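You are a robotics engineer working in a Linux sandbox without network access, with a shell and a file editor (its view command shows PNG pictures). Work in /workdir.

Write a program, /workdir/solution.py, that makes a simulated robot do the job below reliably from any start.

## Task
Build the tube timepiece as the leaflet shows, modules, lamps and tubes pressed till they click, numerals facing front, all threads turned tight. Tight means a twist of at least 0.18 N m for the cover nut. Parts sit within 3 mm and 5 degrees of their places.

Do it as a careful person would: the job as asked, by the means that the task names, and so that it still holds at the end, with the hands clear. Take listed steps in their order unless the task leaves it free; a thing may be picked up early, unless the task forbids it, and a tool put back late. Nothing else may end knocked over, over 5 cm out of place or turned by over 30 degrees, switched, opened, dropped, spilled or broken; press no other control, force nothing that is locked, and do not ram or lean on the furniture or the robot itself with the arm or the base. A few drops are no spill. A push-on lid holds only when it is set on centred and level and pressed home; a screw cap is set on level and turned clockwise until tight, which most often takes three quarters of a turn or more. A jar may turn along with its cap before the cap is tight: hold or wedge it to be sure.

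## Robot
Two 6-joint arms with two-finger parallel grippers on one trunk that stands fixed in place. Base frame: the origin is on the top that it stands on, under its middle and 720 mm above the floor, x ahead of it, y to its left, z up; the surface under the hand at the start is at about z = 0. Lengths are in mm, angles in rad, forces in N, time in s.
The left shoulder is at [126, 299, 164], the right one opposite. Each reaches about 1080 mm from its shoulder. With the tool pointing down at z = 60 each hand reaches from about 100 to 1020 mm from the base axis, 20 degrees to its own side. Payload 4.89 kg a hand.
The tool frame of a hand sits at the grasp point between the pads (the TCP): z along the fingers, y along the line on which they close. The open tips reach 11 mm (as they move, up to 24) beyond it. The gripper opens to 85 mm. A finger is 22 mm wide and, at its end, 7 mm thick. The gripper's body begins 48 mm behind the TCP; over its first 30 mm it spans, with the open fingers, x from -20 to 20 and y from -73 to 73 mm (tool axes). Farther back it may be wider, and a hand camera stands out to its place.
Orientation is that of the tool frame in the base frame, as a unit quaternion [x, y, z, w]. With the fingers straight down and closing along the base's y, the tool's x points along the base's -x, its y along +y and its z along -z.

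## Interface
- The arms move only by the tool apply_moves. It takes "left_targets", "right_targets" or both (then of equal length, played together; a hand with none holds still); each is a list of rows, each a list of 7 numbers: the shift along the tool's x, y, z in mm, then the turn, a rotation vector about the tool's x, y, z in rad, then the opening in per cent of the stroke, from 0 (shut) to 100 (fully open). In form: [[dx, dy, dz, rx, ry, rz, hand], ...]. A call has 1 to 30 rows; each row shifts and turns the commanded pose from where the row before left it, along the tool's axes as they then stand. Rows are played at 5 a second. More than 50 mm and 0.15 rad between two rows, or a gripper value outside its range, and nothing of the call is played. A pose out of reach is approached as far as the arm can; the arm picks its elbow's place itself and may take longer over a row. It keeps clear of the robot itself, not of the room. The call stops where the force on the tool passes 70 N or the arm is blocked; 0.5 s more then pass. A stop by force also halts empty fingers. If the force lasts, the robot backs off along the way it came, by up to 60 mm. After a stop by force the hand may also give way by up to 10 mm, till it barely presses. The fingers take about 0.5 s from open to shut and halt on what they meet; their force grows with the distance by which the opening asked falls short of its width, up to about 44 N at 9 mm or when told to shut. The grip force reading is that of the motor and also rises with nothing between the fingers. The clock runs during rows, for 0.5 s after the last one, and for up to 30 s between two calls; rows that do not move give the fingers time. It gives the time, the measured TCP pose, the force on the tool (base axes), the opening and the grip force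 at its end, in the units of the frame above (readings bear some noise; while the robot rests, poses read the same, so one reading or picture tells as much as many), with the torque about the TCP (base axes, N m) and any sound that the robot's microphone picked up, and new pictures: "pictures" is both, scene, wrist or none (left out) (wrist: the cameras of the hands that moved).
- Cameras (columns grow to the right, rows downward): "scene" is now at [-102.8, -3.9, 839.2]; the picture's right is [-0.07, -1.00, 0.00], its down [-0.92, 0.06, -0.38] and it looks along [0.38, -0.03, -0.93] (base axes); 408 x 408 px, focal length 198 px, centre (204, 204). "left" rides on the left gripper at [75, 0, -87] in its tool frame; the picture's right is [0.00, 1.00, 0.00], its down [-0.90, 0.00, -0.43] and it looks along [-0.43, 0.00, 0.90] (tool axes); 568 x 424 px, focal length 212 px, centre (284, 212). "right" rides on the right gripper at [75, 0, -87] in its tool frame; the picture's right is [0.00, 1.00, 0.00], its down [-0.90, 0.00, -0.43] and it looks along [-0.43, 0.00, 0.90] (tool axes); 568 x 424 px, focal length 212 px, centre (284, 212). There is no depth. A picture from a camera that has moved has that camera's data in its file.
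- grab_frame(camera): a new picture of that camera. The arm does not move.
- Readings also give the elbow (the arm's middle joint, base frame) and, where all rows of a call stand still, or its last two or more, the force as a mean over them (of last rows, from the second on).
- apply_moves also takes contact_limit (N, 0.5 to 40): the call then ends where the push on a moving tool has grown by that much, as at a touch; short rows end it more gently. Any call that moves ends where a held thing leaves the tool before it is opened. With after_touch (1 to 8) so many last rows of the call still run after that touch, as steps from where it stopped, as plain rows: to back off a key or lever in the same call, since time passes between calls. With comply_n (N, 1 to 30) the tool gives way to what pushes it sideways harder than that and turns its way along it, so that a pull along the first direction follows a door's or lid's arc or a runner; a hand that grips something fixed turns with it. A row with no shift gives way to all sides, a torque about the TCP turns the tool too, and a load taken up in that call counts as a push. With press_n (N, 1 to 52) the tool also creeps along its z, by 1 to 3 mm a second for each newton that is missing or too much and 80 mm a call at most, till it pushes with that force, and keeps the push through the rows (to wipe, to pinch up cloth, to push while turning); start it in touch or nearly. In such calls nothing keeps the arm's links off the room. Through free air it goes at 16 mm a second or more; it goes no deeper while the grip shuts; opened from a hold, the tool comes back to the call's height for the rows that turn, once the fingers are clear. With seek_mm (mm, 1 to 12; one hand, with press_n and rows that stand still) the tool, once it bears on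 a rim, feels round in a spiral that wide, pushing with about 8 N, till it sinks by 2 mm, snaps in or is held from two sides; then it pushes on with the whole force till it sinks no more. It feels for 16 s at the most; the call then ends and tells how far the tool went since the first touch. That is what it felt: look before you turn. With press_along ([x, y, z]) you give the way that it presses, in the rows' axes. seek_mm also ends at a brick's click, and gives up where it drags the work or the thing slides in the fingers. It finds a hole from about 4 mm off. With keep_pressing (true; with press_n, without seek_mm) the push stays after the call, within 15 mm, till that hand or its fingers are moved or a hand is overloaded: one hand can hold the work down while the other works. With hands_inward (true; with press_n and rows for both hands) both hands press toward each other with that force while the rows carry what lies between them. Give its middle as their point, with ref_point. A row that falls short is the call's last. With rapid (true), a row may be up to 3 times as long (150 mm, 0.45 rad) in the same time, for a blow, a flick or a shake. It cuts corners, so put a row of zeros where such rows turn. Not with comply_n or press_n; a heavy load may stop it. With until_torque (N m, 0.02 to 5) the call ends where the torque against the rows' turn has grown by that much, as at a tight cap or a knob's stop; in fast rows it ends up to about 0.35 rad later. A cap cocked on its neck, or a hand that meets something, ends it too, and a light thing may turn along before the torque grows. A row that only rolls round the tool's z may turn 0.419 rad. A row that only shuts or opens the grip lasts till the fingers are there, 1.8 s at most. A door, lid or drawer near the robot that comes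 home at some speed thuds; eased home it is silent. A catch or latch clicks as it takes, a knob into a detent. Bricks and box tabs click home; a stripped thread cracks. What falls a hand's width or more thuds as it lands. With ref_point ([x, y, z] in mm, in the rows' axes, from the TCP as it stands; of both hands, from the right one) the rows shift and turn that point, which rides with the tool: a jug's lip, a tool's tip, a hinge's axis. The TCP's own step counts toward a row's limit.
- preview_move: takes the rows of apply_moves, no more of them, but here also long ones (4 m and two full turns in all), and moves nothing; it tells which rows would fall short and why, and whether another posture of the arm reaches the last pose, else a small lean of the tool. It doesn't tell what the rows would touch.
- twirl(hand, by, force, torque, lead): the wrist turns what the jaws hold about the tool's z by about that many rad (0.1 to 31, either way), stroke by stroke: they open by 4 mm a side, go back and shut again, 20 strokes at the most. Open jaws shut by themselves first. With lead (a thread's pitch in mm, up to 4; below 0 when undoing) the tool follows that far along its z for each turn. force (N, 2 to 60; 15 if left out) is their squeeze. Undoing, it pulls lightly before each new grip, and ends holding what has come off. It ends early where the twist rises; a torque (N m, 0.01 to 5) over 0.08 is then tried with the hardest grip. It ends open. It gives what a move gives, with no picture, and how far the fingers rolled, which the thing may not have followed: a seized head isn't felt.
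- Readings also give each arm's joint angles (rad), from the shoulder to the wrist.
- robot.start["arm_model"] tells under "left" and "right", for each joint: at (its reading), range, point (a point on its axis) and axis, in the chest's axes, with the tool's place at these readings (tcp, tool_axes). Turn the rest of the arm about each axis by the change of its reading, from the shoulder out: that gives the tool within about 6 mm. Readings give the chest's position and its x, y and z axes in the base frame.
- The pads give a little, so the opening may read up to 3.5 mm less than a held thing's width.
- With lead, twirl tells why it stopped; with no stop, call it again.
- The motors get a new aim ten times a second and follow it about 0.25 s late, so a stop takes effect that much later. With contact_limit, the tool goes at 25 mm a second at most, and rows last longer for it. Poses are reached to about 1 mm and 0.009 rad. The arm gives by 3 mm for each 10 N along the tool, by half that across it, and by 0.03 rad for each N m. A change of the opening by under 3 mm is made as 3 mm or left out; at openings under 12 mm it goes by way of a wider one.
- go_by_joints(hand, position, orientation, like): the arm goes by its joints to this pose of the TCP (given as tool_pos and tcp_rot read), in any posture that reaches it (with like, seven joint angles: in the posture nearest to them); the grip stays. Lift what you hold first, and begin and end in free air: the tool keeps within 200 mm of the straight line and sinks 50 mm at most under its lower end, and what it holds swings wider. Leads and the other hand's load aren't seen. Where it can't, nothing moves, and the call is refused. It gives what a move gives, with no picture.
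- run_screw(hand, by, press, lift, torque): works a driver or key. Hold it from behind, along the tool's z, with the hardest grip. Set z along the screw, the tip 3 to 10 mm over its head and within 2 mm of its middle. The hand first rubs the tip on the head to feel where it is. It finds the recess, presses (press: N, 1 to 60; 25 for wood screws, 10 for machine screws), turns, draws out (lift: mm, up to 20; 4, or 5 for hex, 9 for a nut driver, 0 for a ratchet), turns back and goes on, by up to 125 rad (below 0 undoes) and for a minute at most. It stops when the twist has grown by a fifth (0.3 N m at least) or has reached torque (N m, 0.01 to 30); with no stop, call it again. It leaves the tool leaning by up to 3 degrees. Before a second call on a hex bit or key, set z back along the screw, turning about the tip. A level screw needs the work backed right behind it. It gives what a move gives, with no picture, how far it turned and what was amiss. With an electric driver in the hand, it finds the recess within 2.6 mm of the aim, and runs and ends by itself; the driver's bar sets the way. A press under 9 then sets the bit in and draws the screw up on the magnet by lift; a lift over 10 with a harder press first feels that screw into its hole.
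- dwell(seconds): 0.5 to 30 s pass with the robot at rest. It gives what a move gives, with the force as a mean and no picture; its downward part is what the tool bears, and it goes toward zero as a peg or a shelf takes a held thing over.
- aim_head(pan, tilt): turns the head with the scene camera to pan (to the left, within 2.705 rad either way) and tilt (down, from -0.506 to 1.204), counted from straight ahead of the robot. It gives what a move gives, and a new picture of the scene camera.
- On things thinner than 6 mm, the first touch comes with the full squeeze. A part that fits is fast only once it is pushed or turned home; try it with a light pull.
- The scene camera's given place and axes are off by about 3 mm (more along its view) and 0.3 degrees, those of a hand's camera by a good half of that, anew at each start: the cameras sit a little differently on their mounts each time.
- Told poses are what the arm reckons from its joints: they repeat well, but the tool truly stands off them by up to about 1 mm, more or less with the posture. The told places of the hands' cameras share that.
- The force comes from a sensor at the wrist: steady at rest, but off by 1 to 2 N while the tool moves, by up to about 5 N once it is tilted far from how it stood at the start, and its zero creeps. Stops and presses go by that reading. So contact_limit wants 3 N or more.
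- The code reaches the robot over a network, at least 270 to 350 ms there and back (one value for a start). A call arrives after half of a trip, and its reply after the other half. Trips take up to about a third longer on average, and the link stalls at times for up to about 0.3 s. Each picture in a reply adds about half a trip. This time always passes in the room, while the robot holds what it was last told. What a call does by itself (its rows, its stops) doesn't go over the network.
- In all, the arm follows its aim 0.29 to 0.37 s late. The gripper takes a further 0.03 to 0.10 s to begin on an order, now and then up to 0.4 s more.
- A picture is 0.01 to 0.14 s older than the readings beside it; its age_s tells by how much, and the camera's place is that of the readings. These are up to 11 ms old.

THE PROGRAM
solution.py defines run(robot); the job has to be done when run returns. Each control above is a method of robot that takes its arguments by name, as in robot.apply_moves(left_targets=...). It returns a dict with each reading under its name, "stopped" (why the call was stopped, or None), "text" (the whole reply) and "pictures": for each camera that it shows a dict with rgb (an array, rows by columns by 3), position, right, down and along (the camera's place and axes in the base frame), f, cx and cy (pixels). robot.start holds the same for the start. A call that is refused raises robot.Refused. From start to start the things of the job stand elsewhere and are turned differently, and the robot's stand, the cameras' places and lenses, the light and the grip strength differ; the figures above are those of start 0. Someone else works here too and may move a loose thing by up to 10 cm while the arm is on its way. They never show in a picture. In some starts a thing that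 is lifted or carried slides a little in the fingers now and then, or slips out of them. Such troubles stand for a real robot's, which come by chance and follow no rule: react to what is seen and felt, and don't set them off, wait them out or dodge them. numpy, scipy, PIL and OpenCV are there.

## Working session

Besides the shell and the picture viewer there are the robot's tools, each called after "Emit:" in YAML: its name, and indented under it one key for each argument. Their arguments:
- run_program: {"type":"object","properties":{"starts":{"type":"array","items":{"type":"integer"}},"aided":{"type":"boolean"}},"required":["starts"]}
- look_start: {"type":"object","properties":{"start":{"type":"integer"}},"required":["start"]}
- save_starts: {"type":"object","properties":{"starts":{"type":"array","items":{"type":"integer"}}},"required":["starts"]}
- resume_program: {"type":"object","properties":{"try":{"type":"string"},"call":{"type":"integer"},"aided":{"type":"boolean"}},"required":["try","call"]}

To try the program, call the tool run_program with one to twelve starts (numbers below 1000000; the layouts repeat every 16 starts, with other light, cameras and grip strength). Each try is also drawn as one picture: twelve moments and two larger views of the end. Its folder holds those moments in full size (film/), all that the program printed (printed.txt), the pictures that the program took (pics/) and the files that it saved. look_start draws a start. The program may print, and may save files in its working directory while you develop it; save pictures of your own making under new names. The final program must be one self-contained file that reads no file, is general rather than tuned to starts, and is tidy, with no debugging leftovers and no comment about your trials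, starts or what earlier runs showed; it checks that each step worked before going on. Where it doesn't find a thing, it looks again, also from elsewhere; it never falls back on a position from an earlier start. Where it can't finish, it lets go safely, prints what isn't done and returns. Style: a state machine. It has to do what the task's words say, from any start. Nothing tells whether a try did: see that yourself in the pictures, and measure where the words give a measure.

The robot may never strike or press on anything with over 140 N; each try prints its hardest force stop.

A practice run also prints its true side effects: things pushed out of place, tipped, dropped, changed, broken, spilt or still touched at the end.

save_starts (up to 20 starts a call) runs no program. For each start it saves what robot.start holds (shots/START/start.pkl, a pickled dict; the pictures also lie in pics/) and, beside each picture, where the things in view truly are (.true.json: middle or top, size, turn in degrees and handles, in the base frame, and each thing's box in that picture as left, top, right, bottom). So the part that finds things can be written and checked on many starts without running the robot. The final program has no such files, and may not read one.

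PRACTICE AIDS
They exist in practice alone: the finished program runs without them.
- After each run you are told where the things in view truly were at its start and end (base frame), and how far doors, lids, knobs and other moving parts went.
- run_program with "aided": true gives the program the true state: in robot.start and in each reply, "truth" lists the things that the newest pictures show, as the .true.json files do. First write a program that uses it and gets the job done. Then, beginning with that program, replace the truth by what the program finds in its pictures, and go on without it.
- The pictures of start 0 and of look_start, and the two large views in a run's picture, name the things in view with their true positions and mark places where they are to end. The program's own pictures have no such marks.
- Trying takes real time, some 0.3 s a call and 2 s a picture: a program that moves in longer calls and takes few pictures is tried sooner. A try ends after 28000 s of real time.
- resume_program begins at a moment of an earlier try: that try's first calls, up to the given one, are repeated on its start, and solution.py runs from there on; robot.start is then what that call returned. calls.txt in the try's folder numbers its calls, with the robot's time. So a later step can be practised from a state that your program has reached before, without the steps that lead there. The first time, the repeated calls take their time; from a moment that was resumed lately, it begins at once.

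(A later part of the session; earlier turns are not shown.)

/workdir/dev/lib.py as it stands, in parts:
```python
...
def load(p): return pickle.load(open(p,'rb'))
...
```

```bash
cd /workdir && cat dev/lib.py dev/x_rig.py dev/layouts.py dev/show.py; cat dev/e20.py dev/e21.py
```

```text
import glob,pickle,sys,json,os
for f in sorted(glob.glob('/workdir/src/*.py')): exec(compile(open(f).read(),f,'exec'))
np.set_printoptions(precision=2,suppress=True,linewidth=200)
def save(name,im): cv2.imwrite('/workdir/view/'+name+'.png',np.ascontiguousarray(np.clip(im,0,255).astype(np.uint8)[...,::-1]))
MOUNT0=pose((75,0,-87),np.array([[0,-np.cos(.4443),-np.sin(.4443)],[1,0,0],[0,-np.sin(.4443),np.cos(.4443)]]))
def load(p): return pickle.load(open(p,'rb'))
def draw(view,items,k=3,crop=None,g=0.7,rot=True):
    im=(255*(np.clip(view.image,0,255)/255)**g).astype(np.uint8); im=cv2.resize(im,None,fx=k,fy=k,interpolation=cv2.INTER_CUBIC)
    for P,col in items:
        for x,y in ((view.project(P)+.5)*k-.5):
            if 0<=x<im.shape[1]-1 and 0<=y<im.shape[0]-1: im[int(y+.5),int(x+.5)]=col
    if crop is not None:
        x0,y0,x1,y1=[int(c*k) for c in crop]; P=400*k; im=np.pad(im,((P,P),(P,P),(0,0)))[max(y0+P,0):y1+P,max(x0+P,0):x1+P]
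    return im[::-1,::-1] if rot else im
def tile(ims,c):
    H=max(i.shape[0] for i in ims); W=max(i.shape[1] for i in ims)
    ims=[np.pad(i,((0,H-i.shape[0]),(0,W-i.shape[1]),(0,0))) for i in ims]
    while len(ims)%c: ims.append(np.zeros_like(ims[0]))
    return np.vstack([np.hstack(ims[i:i+c]) for i in range(0,len(ims),c)])
def around(view,p,w,h=None):
    c=view.project(np.array(p,float)); h=h or w; x,y=int(c[0]),int(c[1]); return (x-w,y-h,x+w,y+h)

import pickle, json, time
np.set_printoptions(precision=2, suppress=True, linewidth=200)
class Rig:
    def __init__(s, robot, far=438, left=469):
        s.r=robot; s.arms={h:Arm(robot,h) for h in HANDS}; s.bench=Bench(far,left); s.solids=[]; s.active=None
    def planner(s,h): return Planner(h,s.arms[HANDS[h=='right']].joints,s.bench,s.solids)
    def go(s,h,T,load=None,sync=True):
        a=s.arms[h]
        if s.active not in (None,h): s.park(s.active)
        s.active=h; T=on_grid(T)
        rm=s.planner(h).room(T,a.opening,load)
        if rm[0]<0 or rm[1]<1: raise Trouble('goal not free %s %s'%(T[:3,3],np.round(rm)))
        P=s.planner(h).route(a.aim,T,a.opening,load)
        if P is None: raise Trouble('no route %s %s'%(T[:3,3],s.planner(h).room(T,a.opening)))
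        a.follow(P)
        if sync: a.settle(T)
        return a
    def park(s,h):
        a=s.arms[h]; s.active=None
        P=s.planner(h).route(a.aim,forward(h,PARKED)[0],a.opening); a.follow(P)
    def say(s,h,tag):
        a=s.arms[h]; r=a.reply
        extra=[l for l in r['text'].split('\n') if not l.split(':')[0].strip().startswith(('left_','right_','chest','head','time_s','right joints','left joints','stops so'))]
        print(tag,'t',r['time_s'],a.measured[:3,3],'yaw %.1f'%yaw_of(a.measured@DOWN),'f',a.force,'Tz',a.twist,'gap',a.gap,'|',re.sub('the force on the tool changed.*','CONTACT',' '.join(extra))[:220])
    def look(s,h,name):
        rep=s.r.grab_frame(camera=h); a=s.arms[h]
        pickle.dump(dict(pic=rep['pictures'][h],aim=a.aim,told=a.measured,gap=a.gap,hand=h,truth=rep.get('truth')),open(name+'.pkl','wb'))
    def peek(s,h,target,dist,yaw,tilt,name):
        R=turn(Z,yaw)@DOWN@turn(Y,tilt)
        T=shifted(R,np.array(target,float)-R[:3,:3]@(np.array([75,0,-87.])+dist*np.array([-.43,0,.903])))
        try: s.go(h,T); s.look(h,name)
        except Trouble as e: print(name,e)
def start0(robot):
    g=Rig(robot); PL=upright(188,87,0,-124)
    g.solids=[block(0,0,272,90,0,52).moved(PL),block(-25,0,124,76,0,72).moved(upright(331,348,0,-91)),block(75,0,14,66,0,51).moved(upright(331,348,0,-91)),block(0,0,190,88,0,14).moved(upright(331,348,0,-91)),block(280,-250,100,200,0,15),block(0,0,262,50,0,16).moved(upright(374,40,0,-92)),block(0,0,215,36,0,24).moved(upright(405,-260,0,-92))]
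    g.park('right'); g.park('left')
    return g,PL
import json,glob,numpy as np,cv2
def layout(s):
    d=f'/workdir/runs/00{5 if s<8 else 6}_start{s}/truth.json'
    return json.load(open(d))
COL={'clock plinth':(0,140,0),'cover spacer':(0,160,220),'cover nut':(120,160,160),'digit tube':(90,90,90),'dot lamp':(0,100,255),'supply module':(0,0,220),'controller module':(220,60,0),'timekeeper module':(200,0,160),'clock cover':(0,0,0),'leaflet':(180,180,180)}
if __name__=='__main__':
    ims=[]
    k=0.27
    for s in range(16):
        im=np.full((220,440,3),255,np.uint8)
        P=lambda x,y:(int((950-y)*k),int((660-x)*k))
        for b in ((60,420),(60,-420)):
            cv2.circle(im,P(*b),int(75*k),(200,150,100),-1); cv2.circle(im,P(*b),int(230*k),(200,200,200),1); cv2.circle(im,P(*b),int(915*k),(200,200,255),1)
        cv2.circle(im,P(0,0),int(40*k),(50,50,50),-1)
        for t in layout(s):
            c=np.array(t['centre'][:2]); a=np.radians(t['yaw']); u=np.array([np.cos(a),np.sin(a)]); v=np.array([-u[1],u[0]])
            L,W=t['size'][:2]
            if t['tilt']>60: L,W=t['size'][0],t['size'][2]
            pts=np.array([P(*(c+u*i*L/2+v*j*W/2)) for i,j in((1,1),(1,-1),(-1,-1),(-1,1))])
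            col=COL.get(t['name'],(220,220,150))
            if t['name'] in COL and t['name']!='leaflet': cv2.fillPoly(im,[pts],col)
            else: cv2.polylines(im,[pts],True,col)
            if t['name']=='clock plinth': cv2.line(im,P(*(c-v*35+u*120)),P(*(c-v*35-u*120)),(255,255,255),1)
            if t['tilt']: print(s,t['name'],t['centre'],t['yaw'],t['tilt'])
        n={k_:sum(t['name']==k_ for t in layout(s)) for k_ in COL}
        if [n['cover spacer'],n['cover nut'],n['digit tube'],n['dot lamp']]!=[2,2,6,2]: print(s,n)
        cv2.putText(im,str(s),(5,15),0,0.5,(0,0,0),1); cv2.rectangle(im,(0,0),(439,219),(0,0,0))
        ims.append(im)
    cv2.imwrite('/workdir/view/a.png',np.vstack([np.hstack(ims[i:i+4]) for i in range(0,16,4)]))
    S={}
    for s in range(16):
        for t in layout(s): S[t['name']]=t['size']
    print(S)
import sys,pickle,numpy as np,cv2
from PIL import Image
def load(p):
    if p.endswith('.pkl'):
        return pickle.load(open(p,'rb'))['pic']['rgb']
    return np.array(Image.open(p).convert('RGB'))
if __name__=='__main__':
    import argparse
    a=argparse.ArgumentParser(); a.add_argument('out'); a.add_argument('files',nargs='+'); a.add_argument('-s',type=float,default=1); a.add_argument('-c',type=int,default=2); a.add_argument('-r',action='store_true'); a.add_argument('--crop',default=None); a.add_argument('-g',type=float,default=1)
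    a=a.parse_args()
    ims=[]
    for f in a.files:
        im=load(f)
        if a.crop:
            x0,y0,x1,y1=map(int,a.crop.split(',')); im=im[y0:y1,x0:x1]
        if a.r: im=im[::-1,::-1]
        if a.g!=1: im=(255*(im/255.)**a.g).astype(np.uint8)
        im=cv2.resize(np.ascontiguousarray(im),None,fx=a.s,fy=a.s,interpolation=cv2.INTER_CUBIC)
        cv2.putText(im,f.split('/')[-1][:-4],(3,12),0,0.4,(255,255,0),1)
        ims.append(im)
    H=max(i.shape[0] for i in ims); W=max(i.shape[1] for i in ims)
    ims=[np.pad(i,((0,H-i.shape[0]),(0,W-i.shape[1]),(0,0))) for i in ims]
    c=min(a.c,len(ims))
    while len(ims)%c: ims.append(np.zeros_like(ims[0]))
    Image.fromarray(np.vstack([np.hstack(ims[i:i+c]) for i in range(0,len(ims),c)])).save('/workdir/view/'+a.out+'.png')
def run(robot):
    g,PL=start0(robot); h='left'; a=g.arms[h]
    PL=upright(187.99,88.1,0,-124.1); V0=-19.14
    def tool(p,yaw): return upright(*p,yaw)@DOWN
    def where(name,x,y):
        rep=robot.grab_frame(camera=h); tr=rep['truth']; tr=tr['things'] if isinstance(tr,dict) else tr
        c=[t['centre'] for t in tr if t['name']==name and t['centre'][2]<20]
        return min(c,key=lambda c:np.hypot(c[0]-x,c[1]-y))[:2]
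    def pick_round(x,y,z,op,yaws,tag):
        for _ in range(4):
            a.grip(op); g.go(h,tool((x,y,130),yaws[0])); x2,y2=where({'sp':'cover spacer','nut':'cover nut'}[tag],x,y)
            if np.hypot(x2-x,y2-y)>2: x,y=x2,y2; print('moved',x,y); continue
            a.line(tool((x,y,z),yaws[0]),20); a.grip(0); g.say(h,tag)
            if a.gap>5: break
            a.grip(op); a.line(tool((x,y,130),yaws[0]))
        a.grip(op); a.line(tool((x,y,z),yaws[1])); a.grip(0); g.say(h,tag); a.line(tool((x,y,130),yaws[1]))
    g.solids=g.solids[:4]
    for k,((x,y),su) in enumerate((((289,-324),120),((312,-278),-120))):
        pick_round(x,y,27,26,(-70,20),'sp')
        yaw=60 if su>0 else 30
        p=carry(PL,(su,V0,130)); g.go(h,tool(p,yaw)); T=a.aim; print('off',p-T[:3,3])
        a.line(shifted(T,(83-130)*Z)); g.look(h,'spo%d'%k)
        a.feel(shifted(T,(50-130)*Z)); g.say(h,'ins')
        if a.measured[2,3]>60: a.press(8,seek_mm=4); g.say(h,'seek')
        a.grip(24); a.line(T); g.look(h,'spd%d'%k)
    T=tool((374,40,130),88); a.grip(55); g.go(h,T); g.look(h,'cova'); a.line(shifted(T,(32-130)*Z),20); a.grip(0); g.say(h,'cov'); g.look(h,'covb'); a.line(T); g.look(h,'covc')
    p=carry(PL,(0,V0,130)); g.go(h,tool(p,56)); T=a.aim; print('off',p-T[:3,3])
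    a.line(shifted(T,(77-130)*Z)); g.look(h,'covd')
    a.feel(shifted(T,(55-130)*Z),step=1); g.say(h,'cov ins')
    if a.measured[2,3]>63: a.press(8,seek_mm=4); g.say(h,'seek')
    g.look(h,'cove'); a.grip(48); a.line(T); a.grip(85); g.look(h,'covf')
    for k,((x,y),su) in enumerate((((310,-215),-120),((242,-156),120))):
        pick_round(x,y,27,42,(-70,20),'nut')
        yaw=60 if su>0 else 30
        p=carry(PL,(su,V0,130)); g.go(h,tool(p,yaw)); T=a.aim; print('off',p-T[:3,3])
        a.line(shifted(T,(83-130)*Z)); g.look(h,'no%d'%k)
        a.feel(shifted(T,(68-130)*Z),step=1); g.say(h,'nut ins')
        a.press(6); g.say(h,'press')
        if k==0:
            for i in range(4):
                a.reply=robot.twirl(hand=h,by=(1.5,6,20,20)[i],force=15,torque=0.3,lead=1.0); g.say(h,'twirl'); print(a.reply['text'][:600],a.joints)
                if a.reply['stopped']: break
            a.aim=a.measured; a.opening=36
        else:
            for i in range(14):
                stop=a.play([a.aim@turn(Z,20*j) for j in range(1,8)],press_n=4,until_torque=0.25); g.say(h,'turn %d'%i)
                a.aim=shifted(a.aim,(a.measured[2,3]-a.aim[2,3])*Z)
                a.grip(34)
                if stop: break
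                a.play([a.aim@turn(Z,-20*j) for j in range(1,8)]); a.settle(tool((*T[:2,3],a.aim[2,3]),yaw)); a.grip(0); g.say(h,'regrip')
        a.line(shifted(a.aim,60*Z)); g.look(h,'nd%d'%k)
    g.park(h)
def run(robot):
    g=Rig(robot); h='left'; a=g.arms[h]; a.opening=0; g.active=h
    LM=pose((75,0,-87),np.array([[0,-np.cos(.4443),-np.sin(.4443)],[1,0,0],[0,-np.sin(.4443),np.cos(.4443)]]))@nudge(np.array([-.61,-1.25,1.5,-.11,-.13,0]))
    def tool(p,yaw): return upright(*p,yaw)@DOWN
    a.aim=on_grid(tool(a.measured[:3,3],60)); g.say(h,'start')
    a.press(4); g.say(h,'press')
    hit=0
    for i in range(26):
        a.play([a.aim@turn(Z,5 if hit else 10)],press_n=4,keep_pressing=True); g.say(h,'t%d'%i)
        if abs(a.twist)>0.08: hit=1
        if abs(a.twist)>0.7 or a.heard or yaw_of(a.aim@DOWN)<-75:
            if abs(a.twist)>0.7 or a.heard: break
            a.grip(34); a.line(tool(a.measured[:3,3].round(),60)); a.settle(a.aim); a.grip(0)
    a.grip(36); a.aim=a.measured; T=on_grid(tool((*a.measured[:2,3],150),yaw_of(a.measured@DOWN))); a.line(T); a.settle(T)
    PL=[upright(187.9,89.2,0,-123.45)]; g.solids=[block(0,0,272,90,0,60).moved(PL[0]),block(-25,0,124,76,0,72).moved(upright(331,348,0,-91))]
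    def view(name):
        rep=robot.grab_frame(camera=h); pickle.dump(dict(pic=rep['pictures'][h],aim=a.aim,told=a.measured,gap=a.gap,hand=h),open(name+'.pkl','wb'))
        return View(rep['pictures'][h],a.aim@LM,[s.moved(a.aim) for s in hand_solids(a.gap)])
    def plinth(v,oth=[]):
        for r in ((8,6,4),(3,2,1.25)):
            PL[0],sh,_=fit([v],PLINTH,PL[0],(3,3,.2,.05,.05,1),COVER.at(PL[0]@upright(0,ROW,39.6))+oth,r)
        print('plinth',PL[0][:3,3],yaw_of(PL[0]),sh); PL[0]=upright(*PL[0][:2,3],0,yaw_of(PL[0]))
    g.go(h,tool(carry(PL[0],(0,ROW,130)),56)); plinth(view('pl'))
    jobs=[(LAMP,(303.35,273.2),-91,41,26,-37.5,1),(LAMP,(355.3,272),-91,41,26,37.5,0),(TUBE,(356.5,322),-76,61,30,-13,1),(TUBE,(304.6,323.3),-131,61,30,13,2),(TUBE,(357.7,371.9),-81,61,30,-62,3)]
    for k,(kind,xy,yaw,dz,op,u,test) in enumerate(jobs):
        a.grip(op); T=on_grid(tool((*xy,150),yaw)); g.go(h,T); a.line(shifted(T,(7+dz-150)*Z),20); a.grip(0); g.say(h,'pick'); a.line(shifted(T,(27+dz-150)*Z),5); a.line(T)
        pz=29.5+dz; py=yaw_of(PL[0])
        T=on_grid(tool(carry(PL[0],(u,ROW,pz+20)),py)); g.go(h,shifted(T,50*Z)); a.line(T); a.settle(T); v=view('over%d'%k)
        F0=T@DOWN@pose((0,0,-dz)); F,sh,db=fit([v],kind,F0,(2,.3,.5,.01,1,0)); print('part',(inverse(F0)@F)[:3,3],lean_of(F),sh)
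        plinth(v,kind.at(F)); held=inverse(T)@F
        def trial(du,dv,dyaw=0):
            T2=tool((0,0,0),yaw_of(PL[0])+dyaw); T2=on_grid(shifted(T2,carry(PL[0],(u+du,ROW+dv,29.5+12))-(T2@held)[:3,3]))
            a.line(T2,10); a.settle(T2); t=a.feel(shifted(T2,-14*Z),step=1)
            print('  off',(inverse(PL[0])@T2@held)[:2,3]-(u,ROW),'dyaw',dyaw,'foot z %.1f'%(a.measured@held)[2,3],a.force,t)
            return T2
        if test==1:
            for du,dv in ((2,0),(-2,0),(1,0),(-1,0),(0,2),(0,-2),(0,1),(0,-1)): T2=trial(du,dv); a.line(T2,10)
        if test==2:
            for dy in (30,-20,15,-10,7,-5):
                T2=trial(0,0,dy); a.press(8); print('     pressed %.1f'%(a.measured@held)[2,3],a.force,a.twist,a.heard); a.line(T2,10)
        T2=trial(0,0); a.heard=''
        for n in (8,14,20,26,32,40,48):
            a.press(n); print('  press',n,'foot z %.1f'%(a.measured@held)[2,3],a.force,a.heard)
            if a.heard: break
        view('in%d'%k); a.grip(op-6); a.line(shifted(T,60*Z)); view('done%d'%k)
```

```bash
cd /workdir && cat dev/e22.py dev/e23.py; ls runs | head -80; ls runs/005_start0 shots/0 shots/0/pics
```

```text
def run(robot):
    g=Rig(robot); h='left'; a=g.arms[h]; a.opening=0; g.active=h
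    LM=pose((75,0,-87),np.array([[0,-np.cos(.4443),-np.sin(.4443)],[1,0,0],[0,-np.sin(.4443),np.cos(.4443)]]))@nudge(np.array([-.61,-1.25,1.5,-.11,-.13,0]))
    def tool(p,yaw): return upright(*p,yaw)@DOWN
    a.opening=24; a.aim=on_grid(tool(a.measured[:3,3],yaw_of(a.measured@DOWN))); a.line(shifted(a.aim,10*Z)); a.settle(a.aim)
    PL=[upright(186.8,88.6,0,-123.9)]; g.solids=[block(0,0,272,90,0,95).moved(PL[0]),block(-25,0,124,76,0,72).moved(upright(331,348,0,-91))]
    def view(name):
        rep=robot.grab_frame(camera=h); pickle.dump(dict(pic=rep['pictures'][h],aim=a.aim,told=a.measured,gap=a.gap,hand=h),open(name+'.pkl','wb'))
        return View(rep['pictures'][h],a.aim@LM,[s.moved(a.aim) for s in hand_solids(a.gap)])
    def plinth(v,oth=[]):
        for r in ((8,6,4),(3,2,1.25)):
            PL[0],sh,_=fit([v],PLINTH,PL[0],(3,3,.2,.05,.05,1),COVER.at(PL[0]@upright(0,ROW,39.6))+oth,r)
        print('plinth',PL[0][:3,3],yaw_of(PL[0]),sh); PL[0]=upright(*PL[0][:2,3],0,yaw_of(PL[0]))
    g.go(h,tool(carry(PL[0],(0,ROW,170)),56)); plinth(view('pl'))
    jobs=[(TUBE,(305.7,373.2),-111,61,30,62,1),(TUBE,(307,423.2),-91,61,30,88,2)]
    for k,(kind,xy,yaw,dz,op,u,test) in enumerate(jobs):
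        a.grip(op); T=on_grid(tool((*xy,170),yaw)); g.go(h,T); a.line(shifted(T,(7+dz-170)*Z),20); a.grip(0); g.say(h,'pick'); a.line(shifted(T,(27+dz-170)*Z),5); a.line(T)
        pz=29.5+dz; py=yaw_of(PL[0])
        T=on_grid(tool(carry(PL[0],(u,ROW,pz+20)),py)); g.go(h,shifted(T,65*Z)); a.line(T); a.settle(T); v=view('over%d'%k)
        F0=T@DOWN@pose((0,0,-dz)); F,sh,db=fit([v],kind,F0,(2,.3,.5,.01,1,0)); print('part',(inverse(F0)@F)[:3,3],lean_of(F),sh)
        plinth(v,kind.at(F)); held=inverse(T)@F
        def trial(du,dv,dyaw=0):
            T2=tool((0,0,0),yaw_of(PL[0])+dyaw); T2=on_grid(shifted(T2,carry(PL[0],(u+du,ROW+dv,29.5+12))-(T2@held)[:3,3]))
            a.line(T2,10); a.settle(T2); t=a.feel(shifted(T2,-14*Z),step=1)
            print('  off',(inverse(PL[0])@T2@held)[:2,3]-(u,ROW),'dyaw',dyaw,'foot z %.1f'%(a.measured@held)[2,3],a.force,t)
            return T2
        if test==1:
            for dy in (0,8,-8,14,-14,0,20,-20,0,30,-30,0): T2=trial(0,0,dy); a.line(T2,10)
            view('after%d'%k); T2=trial(0,0,9)
        if test==2:
            T2=trial(0,0,-35)
            for i in range(9):
                a.play([a.aim@turn(Z,-2.5*j) for j in (1,2)],press_n=4,keep_pressing=True); print('   yaw',yaw_of(a.aim@DOWN)-yaw_of(PL[0]),'foot %.1f'%(a.measured@held)[2,3],a.force,a.twist)
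                if (a.measured@held)[2,3]<33: break
            a.press(5,rows=8)
        a.heard=''
        for n in (8,14,20,26,32,40,48):
            a.press(n); print('  press',n,'foot z %.1f'%(a.measured@held)[2,3],a.force,a.heard)
            if a.heard: break
        view('in%d'%k); a.grip(op-6); a.line(shifted(T,60*Z)); view('done%d'%k)
def run(robot):
    g=Rig(robot); h='left'; a=g.arms[h]; a.opening=0; g.active=h
    LM=pose((75,0,-87),np.array([[0,-np.cos(.4443),-np.sin(.4443)],[1,0,0],[0,-np.sin(.4443),np.cos(.4443)]]))@nudge(np.array([-.61,-1.25,1.5,-.11,-.13,0]))
    def tool(p,yaw): return upright(*p,yaw)@DOWN
    a.opening=24; a.aim=on_grid(tool(a.measured[:3,3],yaw_of(a.measured@DOWN))); a.line(shifted(a.aim,10*Z)); a.settle(a.aim)
    PL=[upright(186.8,88.6,0,-123.9)]; g.solids=[block(0,0,272,90,0,95).moved(PL[0]),block(-25,0,124,76,0,72).moved(upright(331,348,0,-91))]
    def view(name):
        rep=robot.grab_frame(camera=h); pickle.dump(dict(pic=rep['pictures'][h],aim=a.aim,told=a.measured,gap=a.gap,hand=h),open(name+'.pkl','wb'))
        return View(rep['pictures'][h],a.aim@LM,[s.moved(a.aim) for s in hand_solids(a.gap)])
    def plinth(v,oth=[]):
        for r in ((8,6,4),(3,2,1.25)):
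            PL[0],sh,_=fit([v],PLINTH,PL[0],(3,3,.2,.05,.05,1),COVER.at(PL[0]@upright(0,ROW,39.6))+oth,r)
        print('plinth',PL[0][:3,3],yaw_of(PL[0]),sh); PL[0]=upright(*PL[0][:2,3],0,yaw_of(PL[0]))
    a.grip(28)
    for u in (13,62):
        T=on_grid(tool(carry(PL[0],(u,ROW,140)),-124)); g.go(h,T); plinth(view('p%d'%u))
        T=on_grid(tool(carry(PL[0],(u,ROW,140)),-124)); a.line(T); a.settle(T); a.line(shifted(T,-49*Z),15); a.grip(0); g.say(h,'grip')
        B=a.aim
        for sign in (1,-1):
            for i in range(1,10):
                a.play([B@turn(Z,sign*2*i)]*3); print(' ',sign*2*i,'%.1f'%(yaw_of(a.measured@DOWN)+124),a.twist,a.force)
                if abs(a.twist)>0.12: break
            a.line(B)
        ends=[]
        for sign in (1,-1,1,-1):
            st=a.play(straight(a.aim,B@turn(Z,sign*22),5,1.0),until_torque=0.06); ends.append(yaw_of(a.measured@DOWN)); print('until',sign,'%.1f'%(ends[-1]+124),a.twist,st)
        T2=on_grid(tool(B[:3,3],np.mean(ends))); a.line(T2); a.settle(T2); g.say(h,'mid')
        if u==13: a.press(24); g.say(h,'press')
        a.grip(26); a.line(T)
    for u in (-40,60): g.peek(h,carry(PL[0],(u,ROW,60)),150,-124+90,-30,'front%d'%u)
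002_start1
003_start0
004_start0
005_start0
005_start1
005_start2
005_start3
005_start4
005_start5
005_start6
005_start7
006_start10
006_start11
006_start12
006_start13
006_start14
006_start15
006_start8
006_start9
007_start0
008_start0
009_start9
010_start0
011_start0
012_start8
013_start0
014_start0
015_start0
016_start0
017_start0
018_start0
019_start0
020_start0
021_start0
022_start0
023_start0
024_start0
025_start0
026_start0
027_start0
028_start0
029_start0
030_start0
031_start0
runs/005_start0:
L0.pkl
L1.pkl
L2.pkl
R0.pkl
R1.pkl
R2.pkl
S0.pkl
calls.txt
film
film.png
pics
printed.txt
solution.py
truth.json

shots/0:
pics
start.pkl

shots/0/pics:
000_left.json
000_left.png
000_left.true.json
000_right.json
000_right.png
000_right.true.json
000_scene.json
000_scene.png
000_scene.true.json
```

View /workdir/start0/pics/000_scene.png

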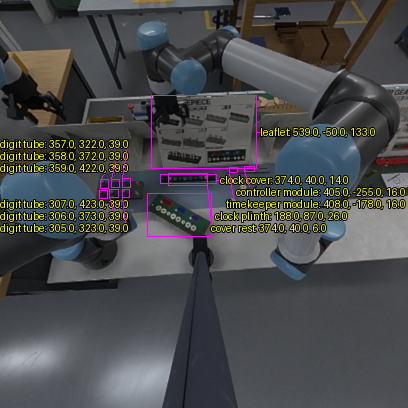

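```bash
cd /workdir && python dev/layouts.py && cat runs/005_start0/solution.py | tail -60 && python dev/show.py b runs/005_start0/{L0,L1,L2,R0,R1,R2}.pkl -c 3 -r -g 0.8
```

```text
2 {'clock plinth': 1, 'cover spacer': 2, 'cover nut': 2, 'digit tube': 6, 'dot lamp': 1, 'supply module': 1, 'controller module': 1, 'timekeeper module': 1, 'clock cover': 1, 'leaflet': 0}
4 dot lamp [308.0, 186.0, 6.0] -100.0 90
8 supply module [355.0, -483.0, 13.0] -69.0 12
8 timekeeper module [320.0, -234.0, 8.0] -134.0 35
10 {'clock plinth': 1, 'cover spacer': 2, 'cover nut': 1, 'digit tube': 6, 'dot lamp': 2, 'supply module': 1, 'controller module': 1, 'timekeeper module': 1, 'clock cover': 1, 'leaflet': 3}
11 dot lamp [326.0, 161.0, 6.0] -133.0 90
{'clock plinth': [272.0, 90.0, 52.0], 'cover spacer': [13.0, 13.0, 12.0], 'clock cover': [262.0, 38.0, 4.0], 'controller module': [44.0, 24.0, 17.0], 'timekeeper module': [36.0, 24.0, 17.0], 'cover nut': [26.0, 26.0, 15.0], 'digit tube': [19.0, 19.0, 64.0], 'dot lamp': [12.0, 12.0, 43.0], 'leaflet': [420.0, 193.0, 265.0], 'cover rest': [184.0, 50.0, 12.0], 'supply module': [50.0, 24.0, 19.0], 'yellow scrap tray': [190.0, 100.0, 25.0], 'hood nut': [26.0, 26.0, 15.0], 'inlet hood': [151.0, 56.0, 34.0], 'fleece cassette': [151.0, 56.0, 20.0], 'new cassette': [151.0, 56.0, 20.0], 'gear axle': [6.0, 6.0, 64.0], 'axle holder': [190.0, 40.0, 24.0], 'module holder': [215.0, 36.0, 14.0], 'long spacer': [13.0, 13.0, 27.0], 'pillar': [13.0, 13.0, 48.0], 'clogged cassette': [151.0, 56.0, 20.0], 'carbon cassette': [151.0, 56.0, 20.0], 'tube holder': [190.0, 88.0, 14.0]}
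    return Rot.from_euler('z', yaw).as_matrix() @ np.diag([-1., 1., -1.])

CAM_P = np.array([75., 0, -87.])
CAM_R = np.array([[0, -0.903, -0.43], [1, 0, 0], [0, -0.43, 0.903]])

class Bot:
    def __init__(s, robot):
        s.r = robot; s.last = robot.start; s.grip = {h: min(100, robot.start[h+'_finger_gap']/0.85) for h in ('left','right')}
        s.n = 0
    def pose(s, h):
        return np.array(s.last[h+'_tool_pos'], float), Rot.from_quat(s.last[h+'_tcp_rot']).as_matrix()
    def rows(s, h, p, R, g=None, step=45, astep=0.14):
        p0, R0 = s.pose(h)
        if g is not None: s.grip[h] = g
        rv = Rot.from_matrix(R0.T @ R).as_rotvec()
        n = int(max(1, np.ceil(np.linalg.norm(p-p0)/step), np.ceil(np.linalg.norm(rv)/astep)))
        out = []; Rk = R0
        for k in range(n):
            out.append([*(Rk.T @ (p-p0)/n), *(rv/n), s.grip[h]])
            Rk = Rk @ Rot.from_rotvec(rv/n).as_matrix()
        return [[float(x) for x in r] for r in out]
    def move(s, h, p, R=None, g=None, step=45, astep=0.14, **kw):
        if R is None: R = s.pose(h)[1]
        rows = s.rows(h, np.array(p, float), R, g, step, astep)
        for i in range(0, len(rows), 30):
            s.last = s.r.apply_moves(**{h+'_targets': rows[i:i+30]}, **kw)
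            if s.last['stopped']: print('stopped', s.last['stopped']); break
        e = s.pose(h)[0]-p

        return s.last
    def look(s, h, name=None):
        rep = s.r.grab_frame(camera=h)
        pic = rep['pictures'][h]
        if name:
            pickle.dump(dict(pic=pic, rep={k:v for k,v in rep.items() if k!='pictures'}), open(name+'.pkl','wb'))
        return pic
    def cam_to(s, h, target, dist, R):
        p = np.array(target,float) - R @ (CAM_R[:,2]*dist) - R @ CAM_P
        return s.move(h, p, R)
import json
def run(robot):
    b = Bot(robot)
    T={}
    def note(rep):
        for t in rep.get('truth') or []: T[(t['name'],tuple(t['centre']))]=t
    note(robot.start)
    def look(h,name):
        rep=robot.grab_frame(camera=h); note(rep)
        pickle.dump(dict(pic=rep['pictures'][h],rep=b.last,truth=rep.get('truth')),open(name+'.pkl','wb'))
    for h in ('left','right'):
        p,R=b.pose(h); b.move(h,[p[0],p[1],330],R)
    b.move('left',[330,700,330],down(0)); look('left','L0')
    b.move('right',[340,-450,330],down(0)); look('right','R0')
    look('scene','S0')
    b.move('right',[300,-200,330],down(0)); look('right','R1')
    b.move('right',[300,50,330],down(0)); look('right','R2')
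    b.move('right',[340,-350,330],down(0));
    b.move('left',[340,450,330],down(0)); look('left','L1')
    b.move('left',[300,220,330],down(0)); look('left','L2')
    json.dump(list(T.values()),open('truth.json','w'))
```

View /workdir/view/a.png

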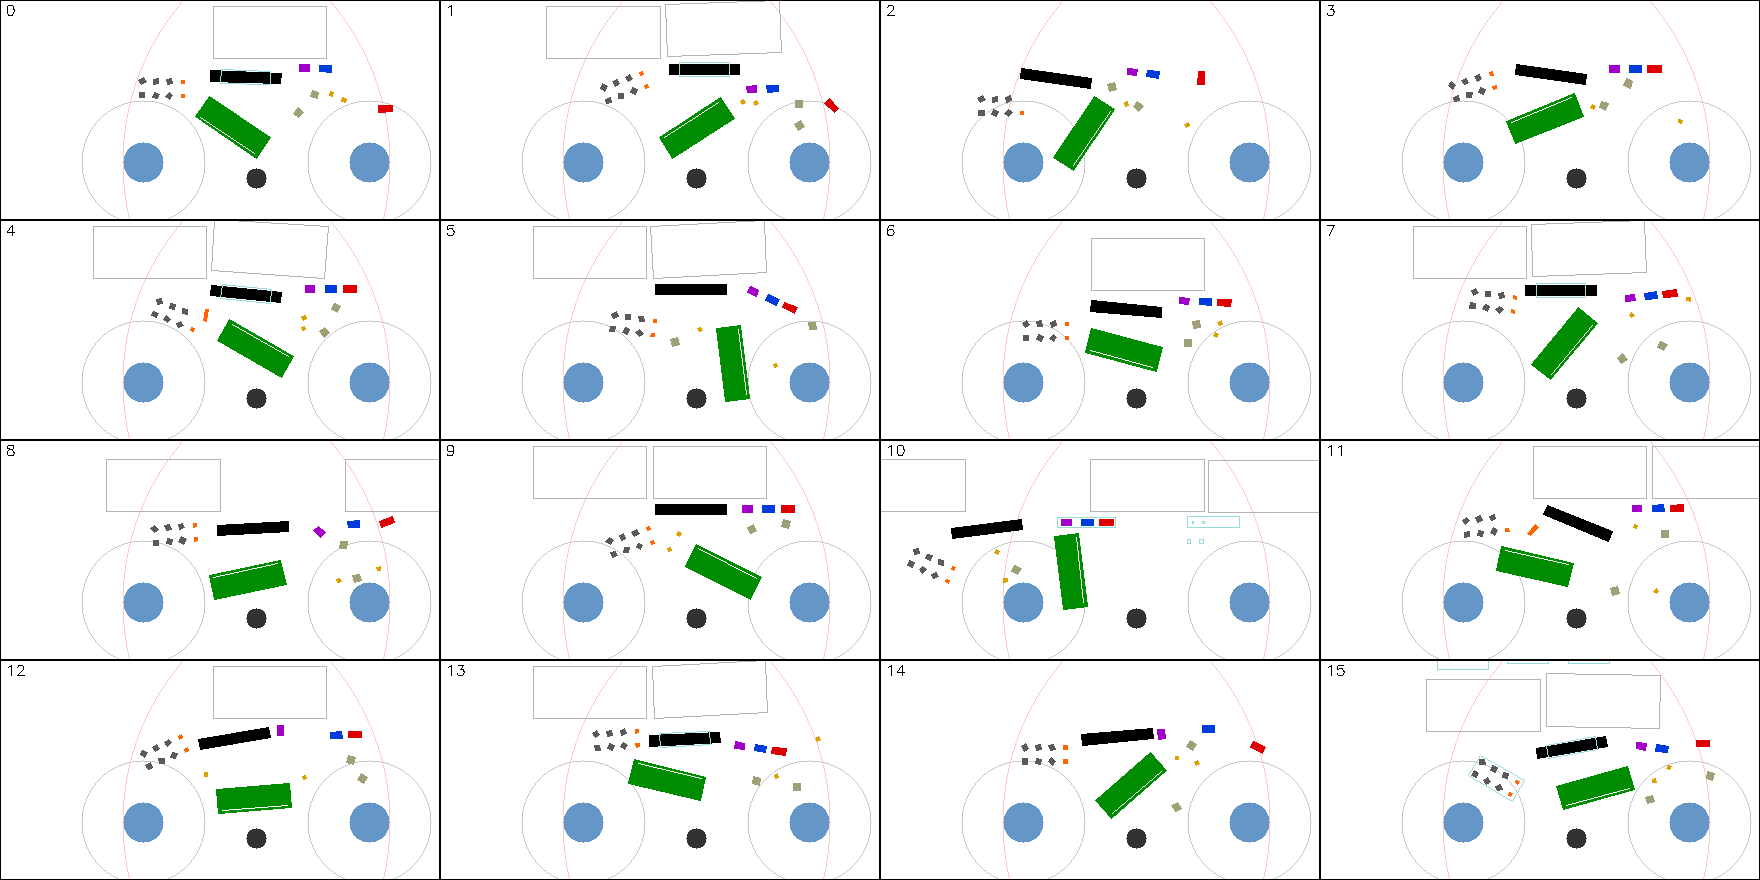

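View /workdir/view/b.png

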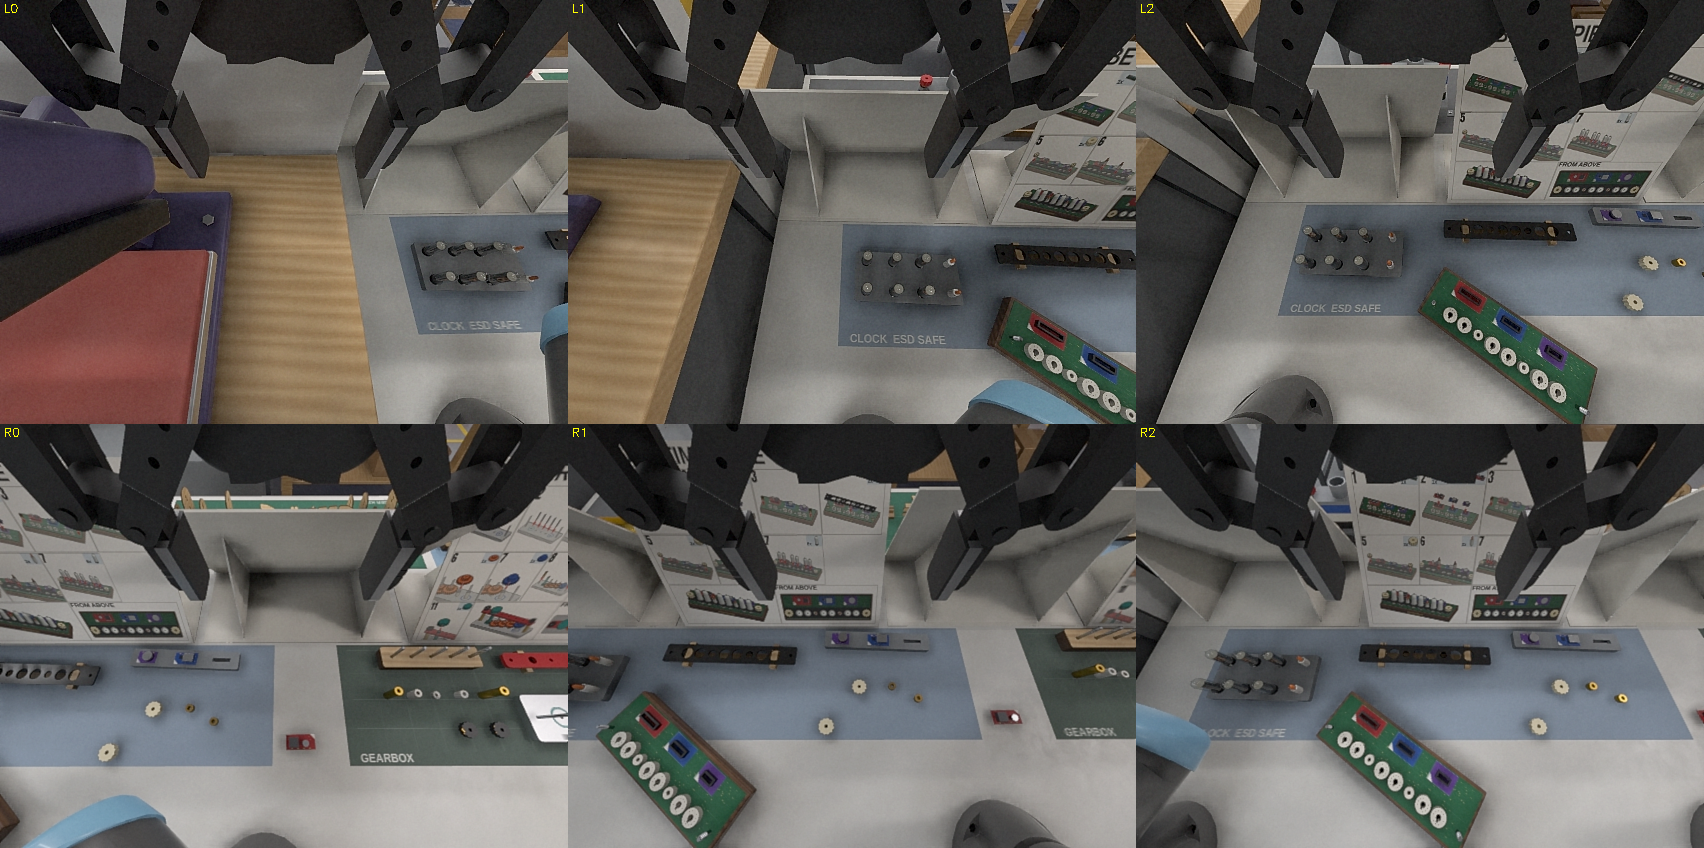

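```bash
cd /workdir && python dev/show.py a $(for s in 0 1 2 3 4 5 6 7; do echo runs/005_start$s/R2.pkl; done) $(for s in 8 9 10 11 12 13 14 15; do echo runs/006_start$s/R2.pkl; done) -c 3 -r --crop 0,0,568,250 -g 0.9
```

```text
(no output)
```

View /workdir/view/a.png

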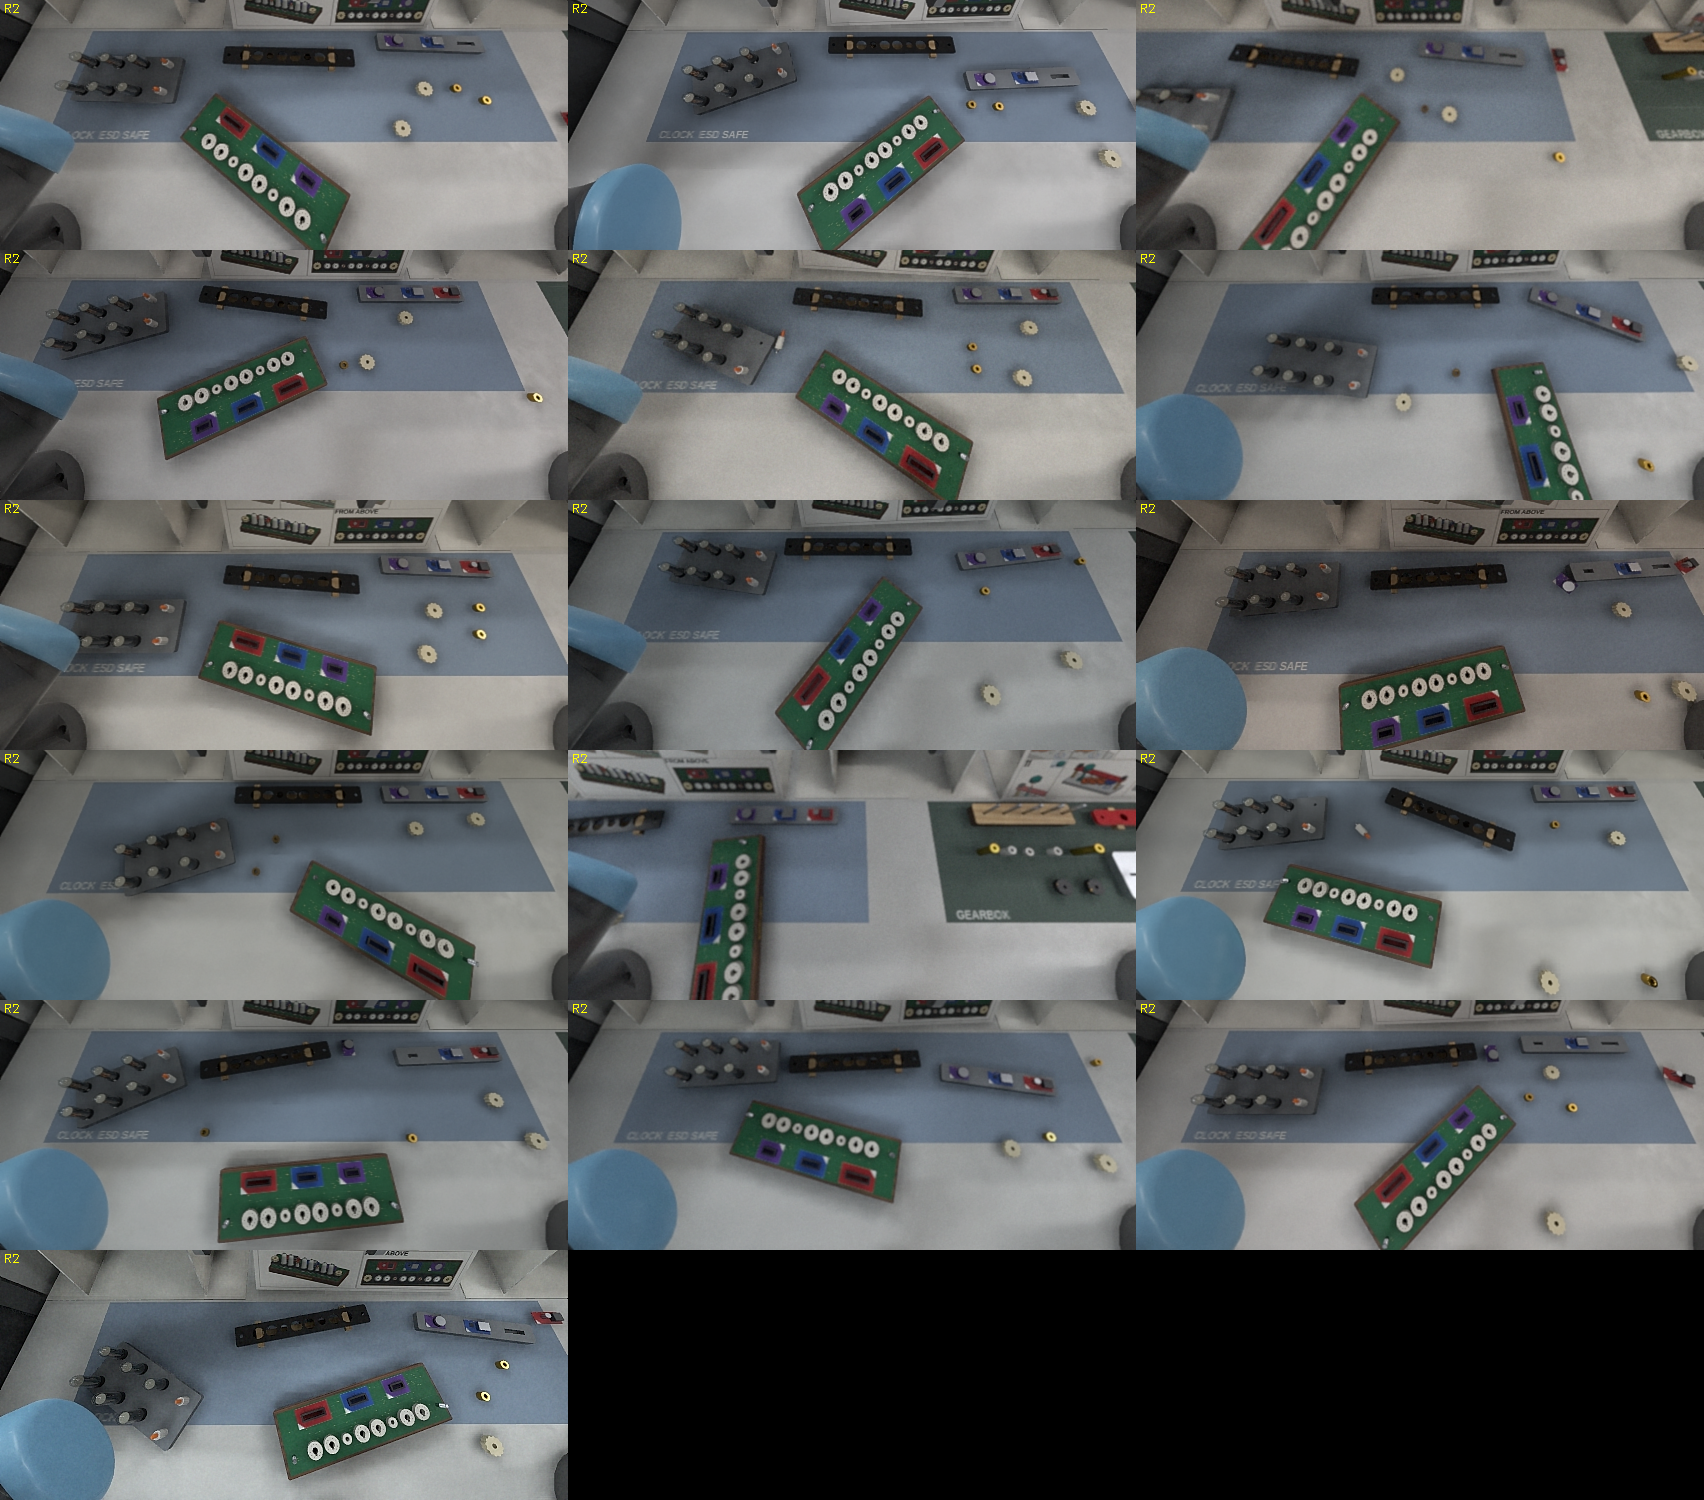

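```bash
cd /workdir && python -c "
import pickle
s=pickle.load(open('shots/0/start.pkl','rb'))
m=s['arm_model']
print(m.keys()); print(m['right'])
"; grep -l "posture" runs/*/printed.txt; grep -h "posture" runs/*/printed.txt | cut -c1-330 | sort | uniq -c | sort -rn | head -30
```

```text
dict_keys(['left', 'right'])
{'at': [0.68068, 0.34854, 0.0, 1.36712, 1.71618, 1.57062, 0.68068], 'range': [[-2.96706, 2.96706], [-1.65806, 1.95477], [0.0, 0.0], [0.03491, 2.86234], [-1.15192, 4.76475], [-2.96706, 2.96706], [-3.05433, 3.05433]], 'point': [[60.0, -420.0, 0.0], [-26.8, -312.8, 0.0], [-26.8, -312.8, 0.0], [168.4, -323.2, 399.5], [469.9, -79.1, 342.9], [389.9, 19.6, 342.9], [467.7, 82.6, 242.9]], 'axis': [[0.0, 0.0, 1.0], [-0.6293, 0.7771, 0.0], [0.0, 0.0, 0.0], [-0.6293, 0.7771, 0.0], [0.6293, -0.7771, 0.0], [-0.7771, -0.6293, -0.0005], [0.0003, 0.0004, -1.0]], 'slides': [False, False, False, False, False, False, False], 'tcp': [467.7, 82.6, 100.9], 'tool_axes': [[-1.0, 0.0001, -0.0003], [0.0001, 1.0, 0.0004], [0.0003, 0.0004, -1.0]]}
runs/007_start0/printed.txt
      1 right [[300, -420, 250], [200, -420, 250], [200, -420, 15]] -> {'stopped': None, 'text': "right hand would fall short: row 2, 3 (row 2: the arm would meet the robot's body; short by 61.0 mm and 0.0 rad; no clear posture reaches the last pose from here; it does with the tool turned by [0.0, 0.524, 0.0] rad about the base axes)", 
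      1 right [[300, -420, 150], [300, -420, 15]] -> {'stopped': None, 'text': "right hand would fall short: row 2 (row 2: the arm would meet the robot's body; short by 24.0 mm and 0.0 rad; no clear posture reaches the last pose from here; it does with the tool turned by [-0.192, 0.192, 0.0] rad about the base axes)", 'right hand would 
      1 right [[300, -420, 150], [260, -420, 150], [260, -420, 15]] -> {'stopped': None, 'text': "right hand would fall short: row 2, 3 (row 2: the arm would meet the robot's body; short by 4.0 mm and 0.0 rad; another posture of the arm reaches the last pose)", 'right hand would fall short': "row 2, 3 (row 2: the arm would meet the robo
      1 right [[200, 0, 150], [60, 0, 150]] -> {'stopped': None, 'text': "right hand would fall short: row 2 (row 2: the arm would meet the robot's body; short by 20.0 mm and 0.0 rad; no clear posture reaches the last pose from here; it does with the tool turned by [-0.192, 0.192, 0.0] rad about the base axes)", 'right hand would fall s
      1 right [[200, 0, 150], [300, 400, 150], [300, 400, 15]] -> {'stopped': None, 'text': 'right hand would fall short: row 2, 3 (row 2: the arm would meet the other arm; short by 107.0 mm and 0.0 rad; no clear posture reaches the last pose from here; it does with the tool turned by [0.262, 0.0, 0.0] rad about the base axes)', 'right 
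      1 right [[200, 0, 150], [170, 400, 150], [170, 400, 15]] -> {'stopped': None, 'text': 'right hand would fall short: row 2, 3 (row 2: the arm would meet the other arm; short by 208.0 mm and 0.0 rad; no clear posture reaches the last pose from here)', 'right hand would fall short': 'row 2, 3 (row 2: the arm would meet the other arm;
      1 left [[200, 0, 150], [148, -372, 150], [148, -372, 15]] -> {'stopped': None, 'text': 'left hand would fall short: row 2, 3 (row 2: the arm would meet the other arm; short by 172.0 mm and 0.0 rad; no clear posture reaches the last pose from here)', 'left hand would fall short': 'row 2, 3 (row 2: the arm would meet the other arm; 
```

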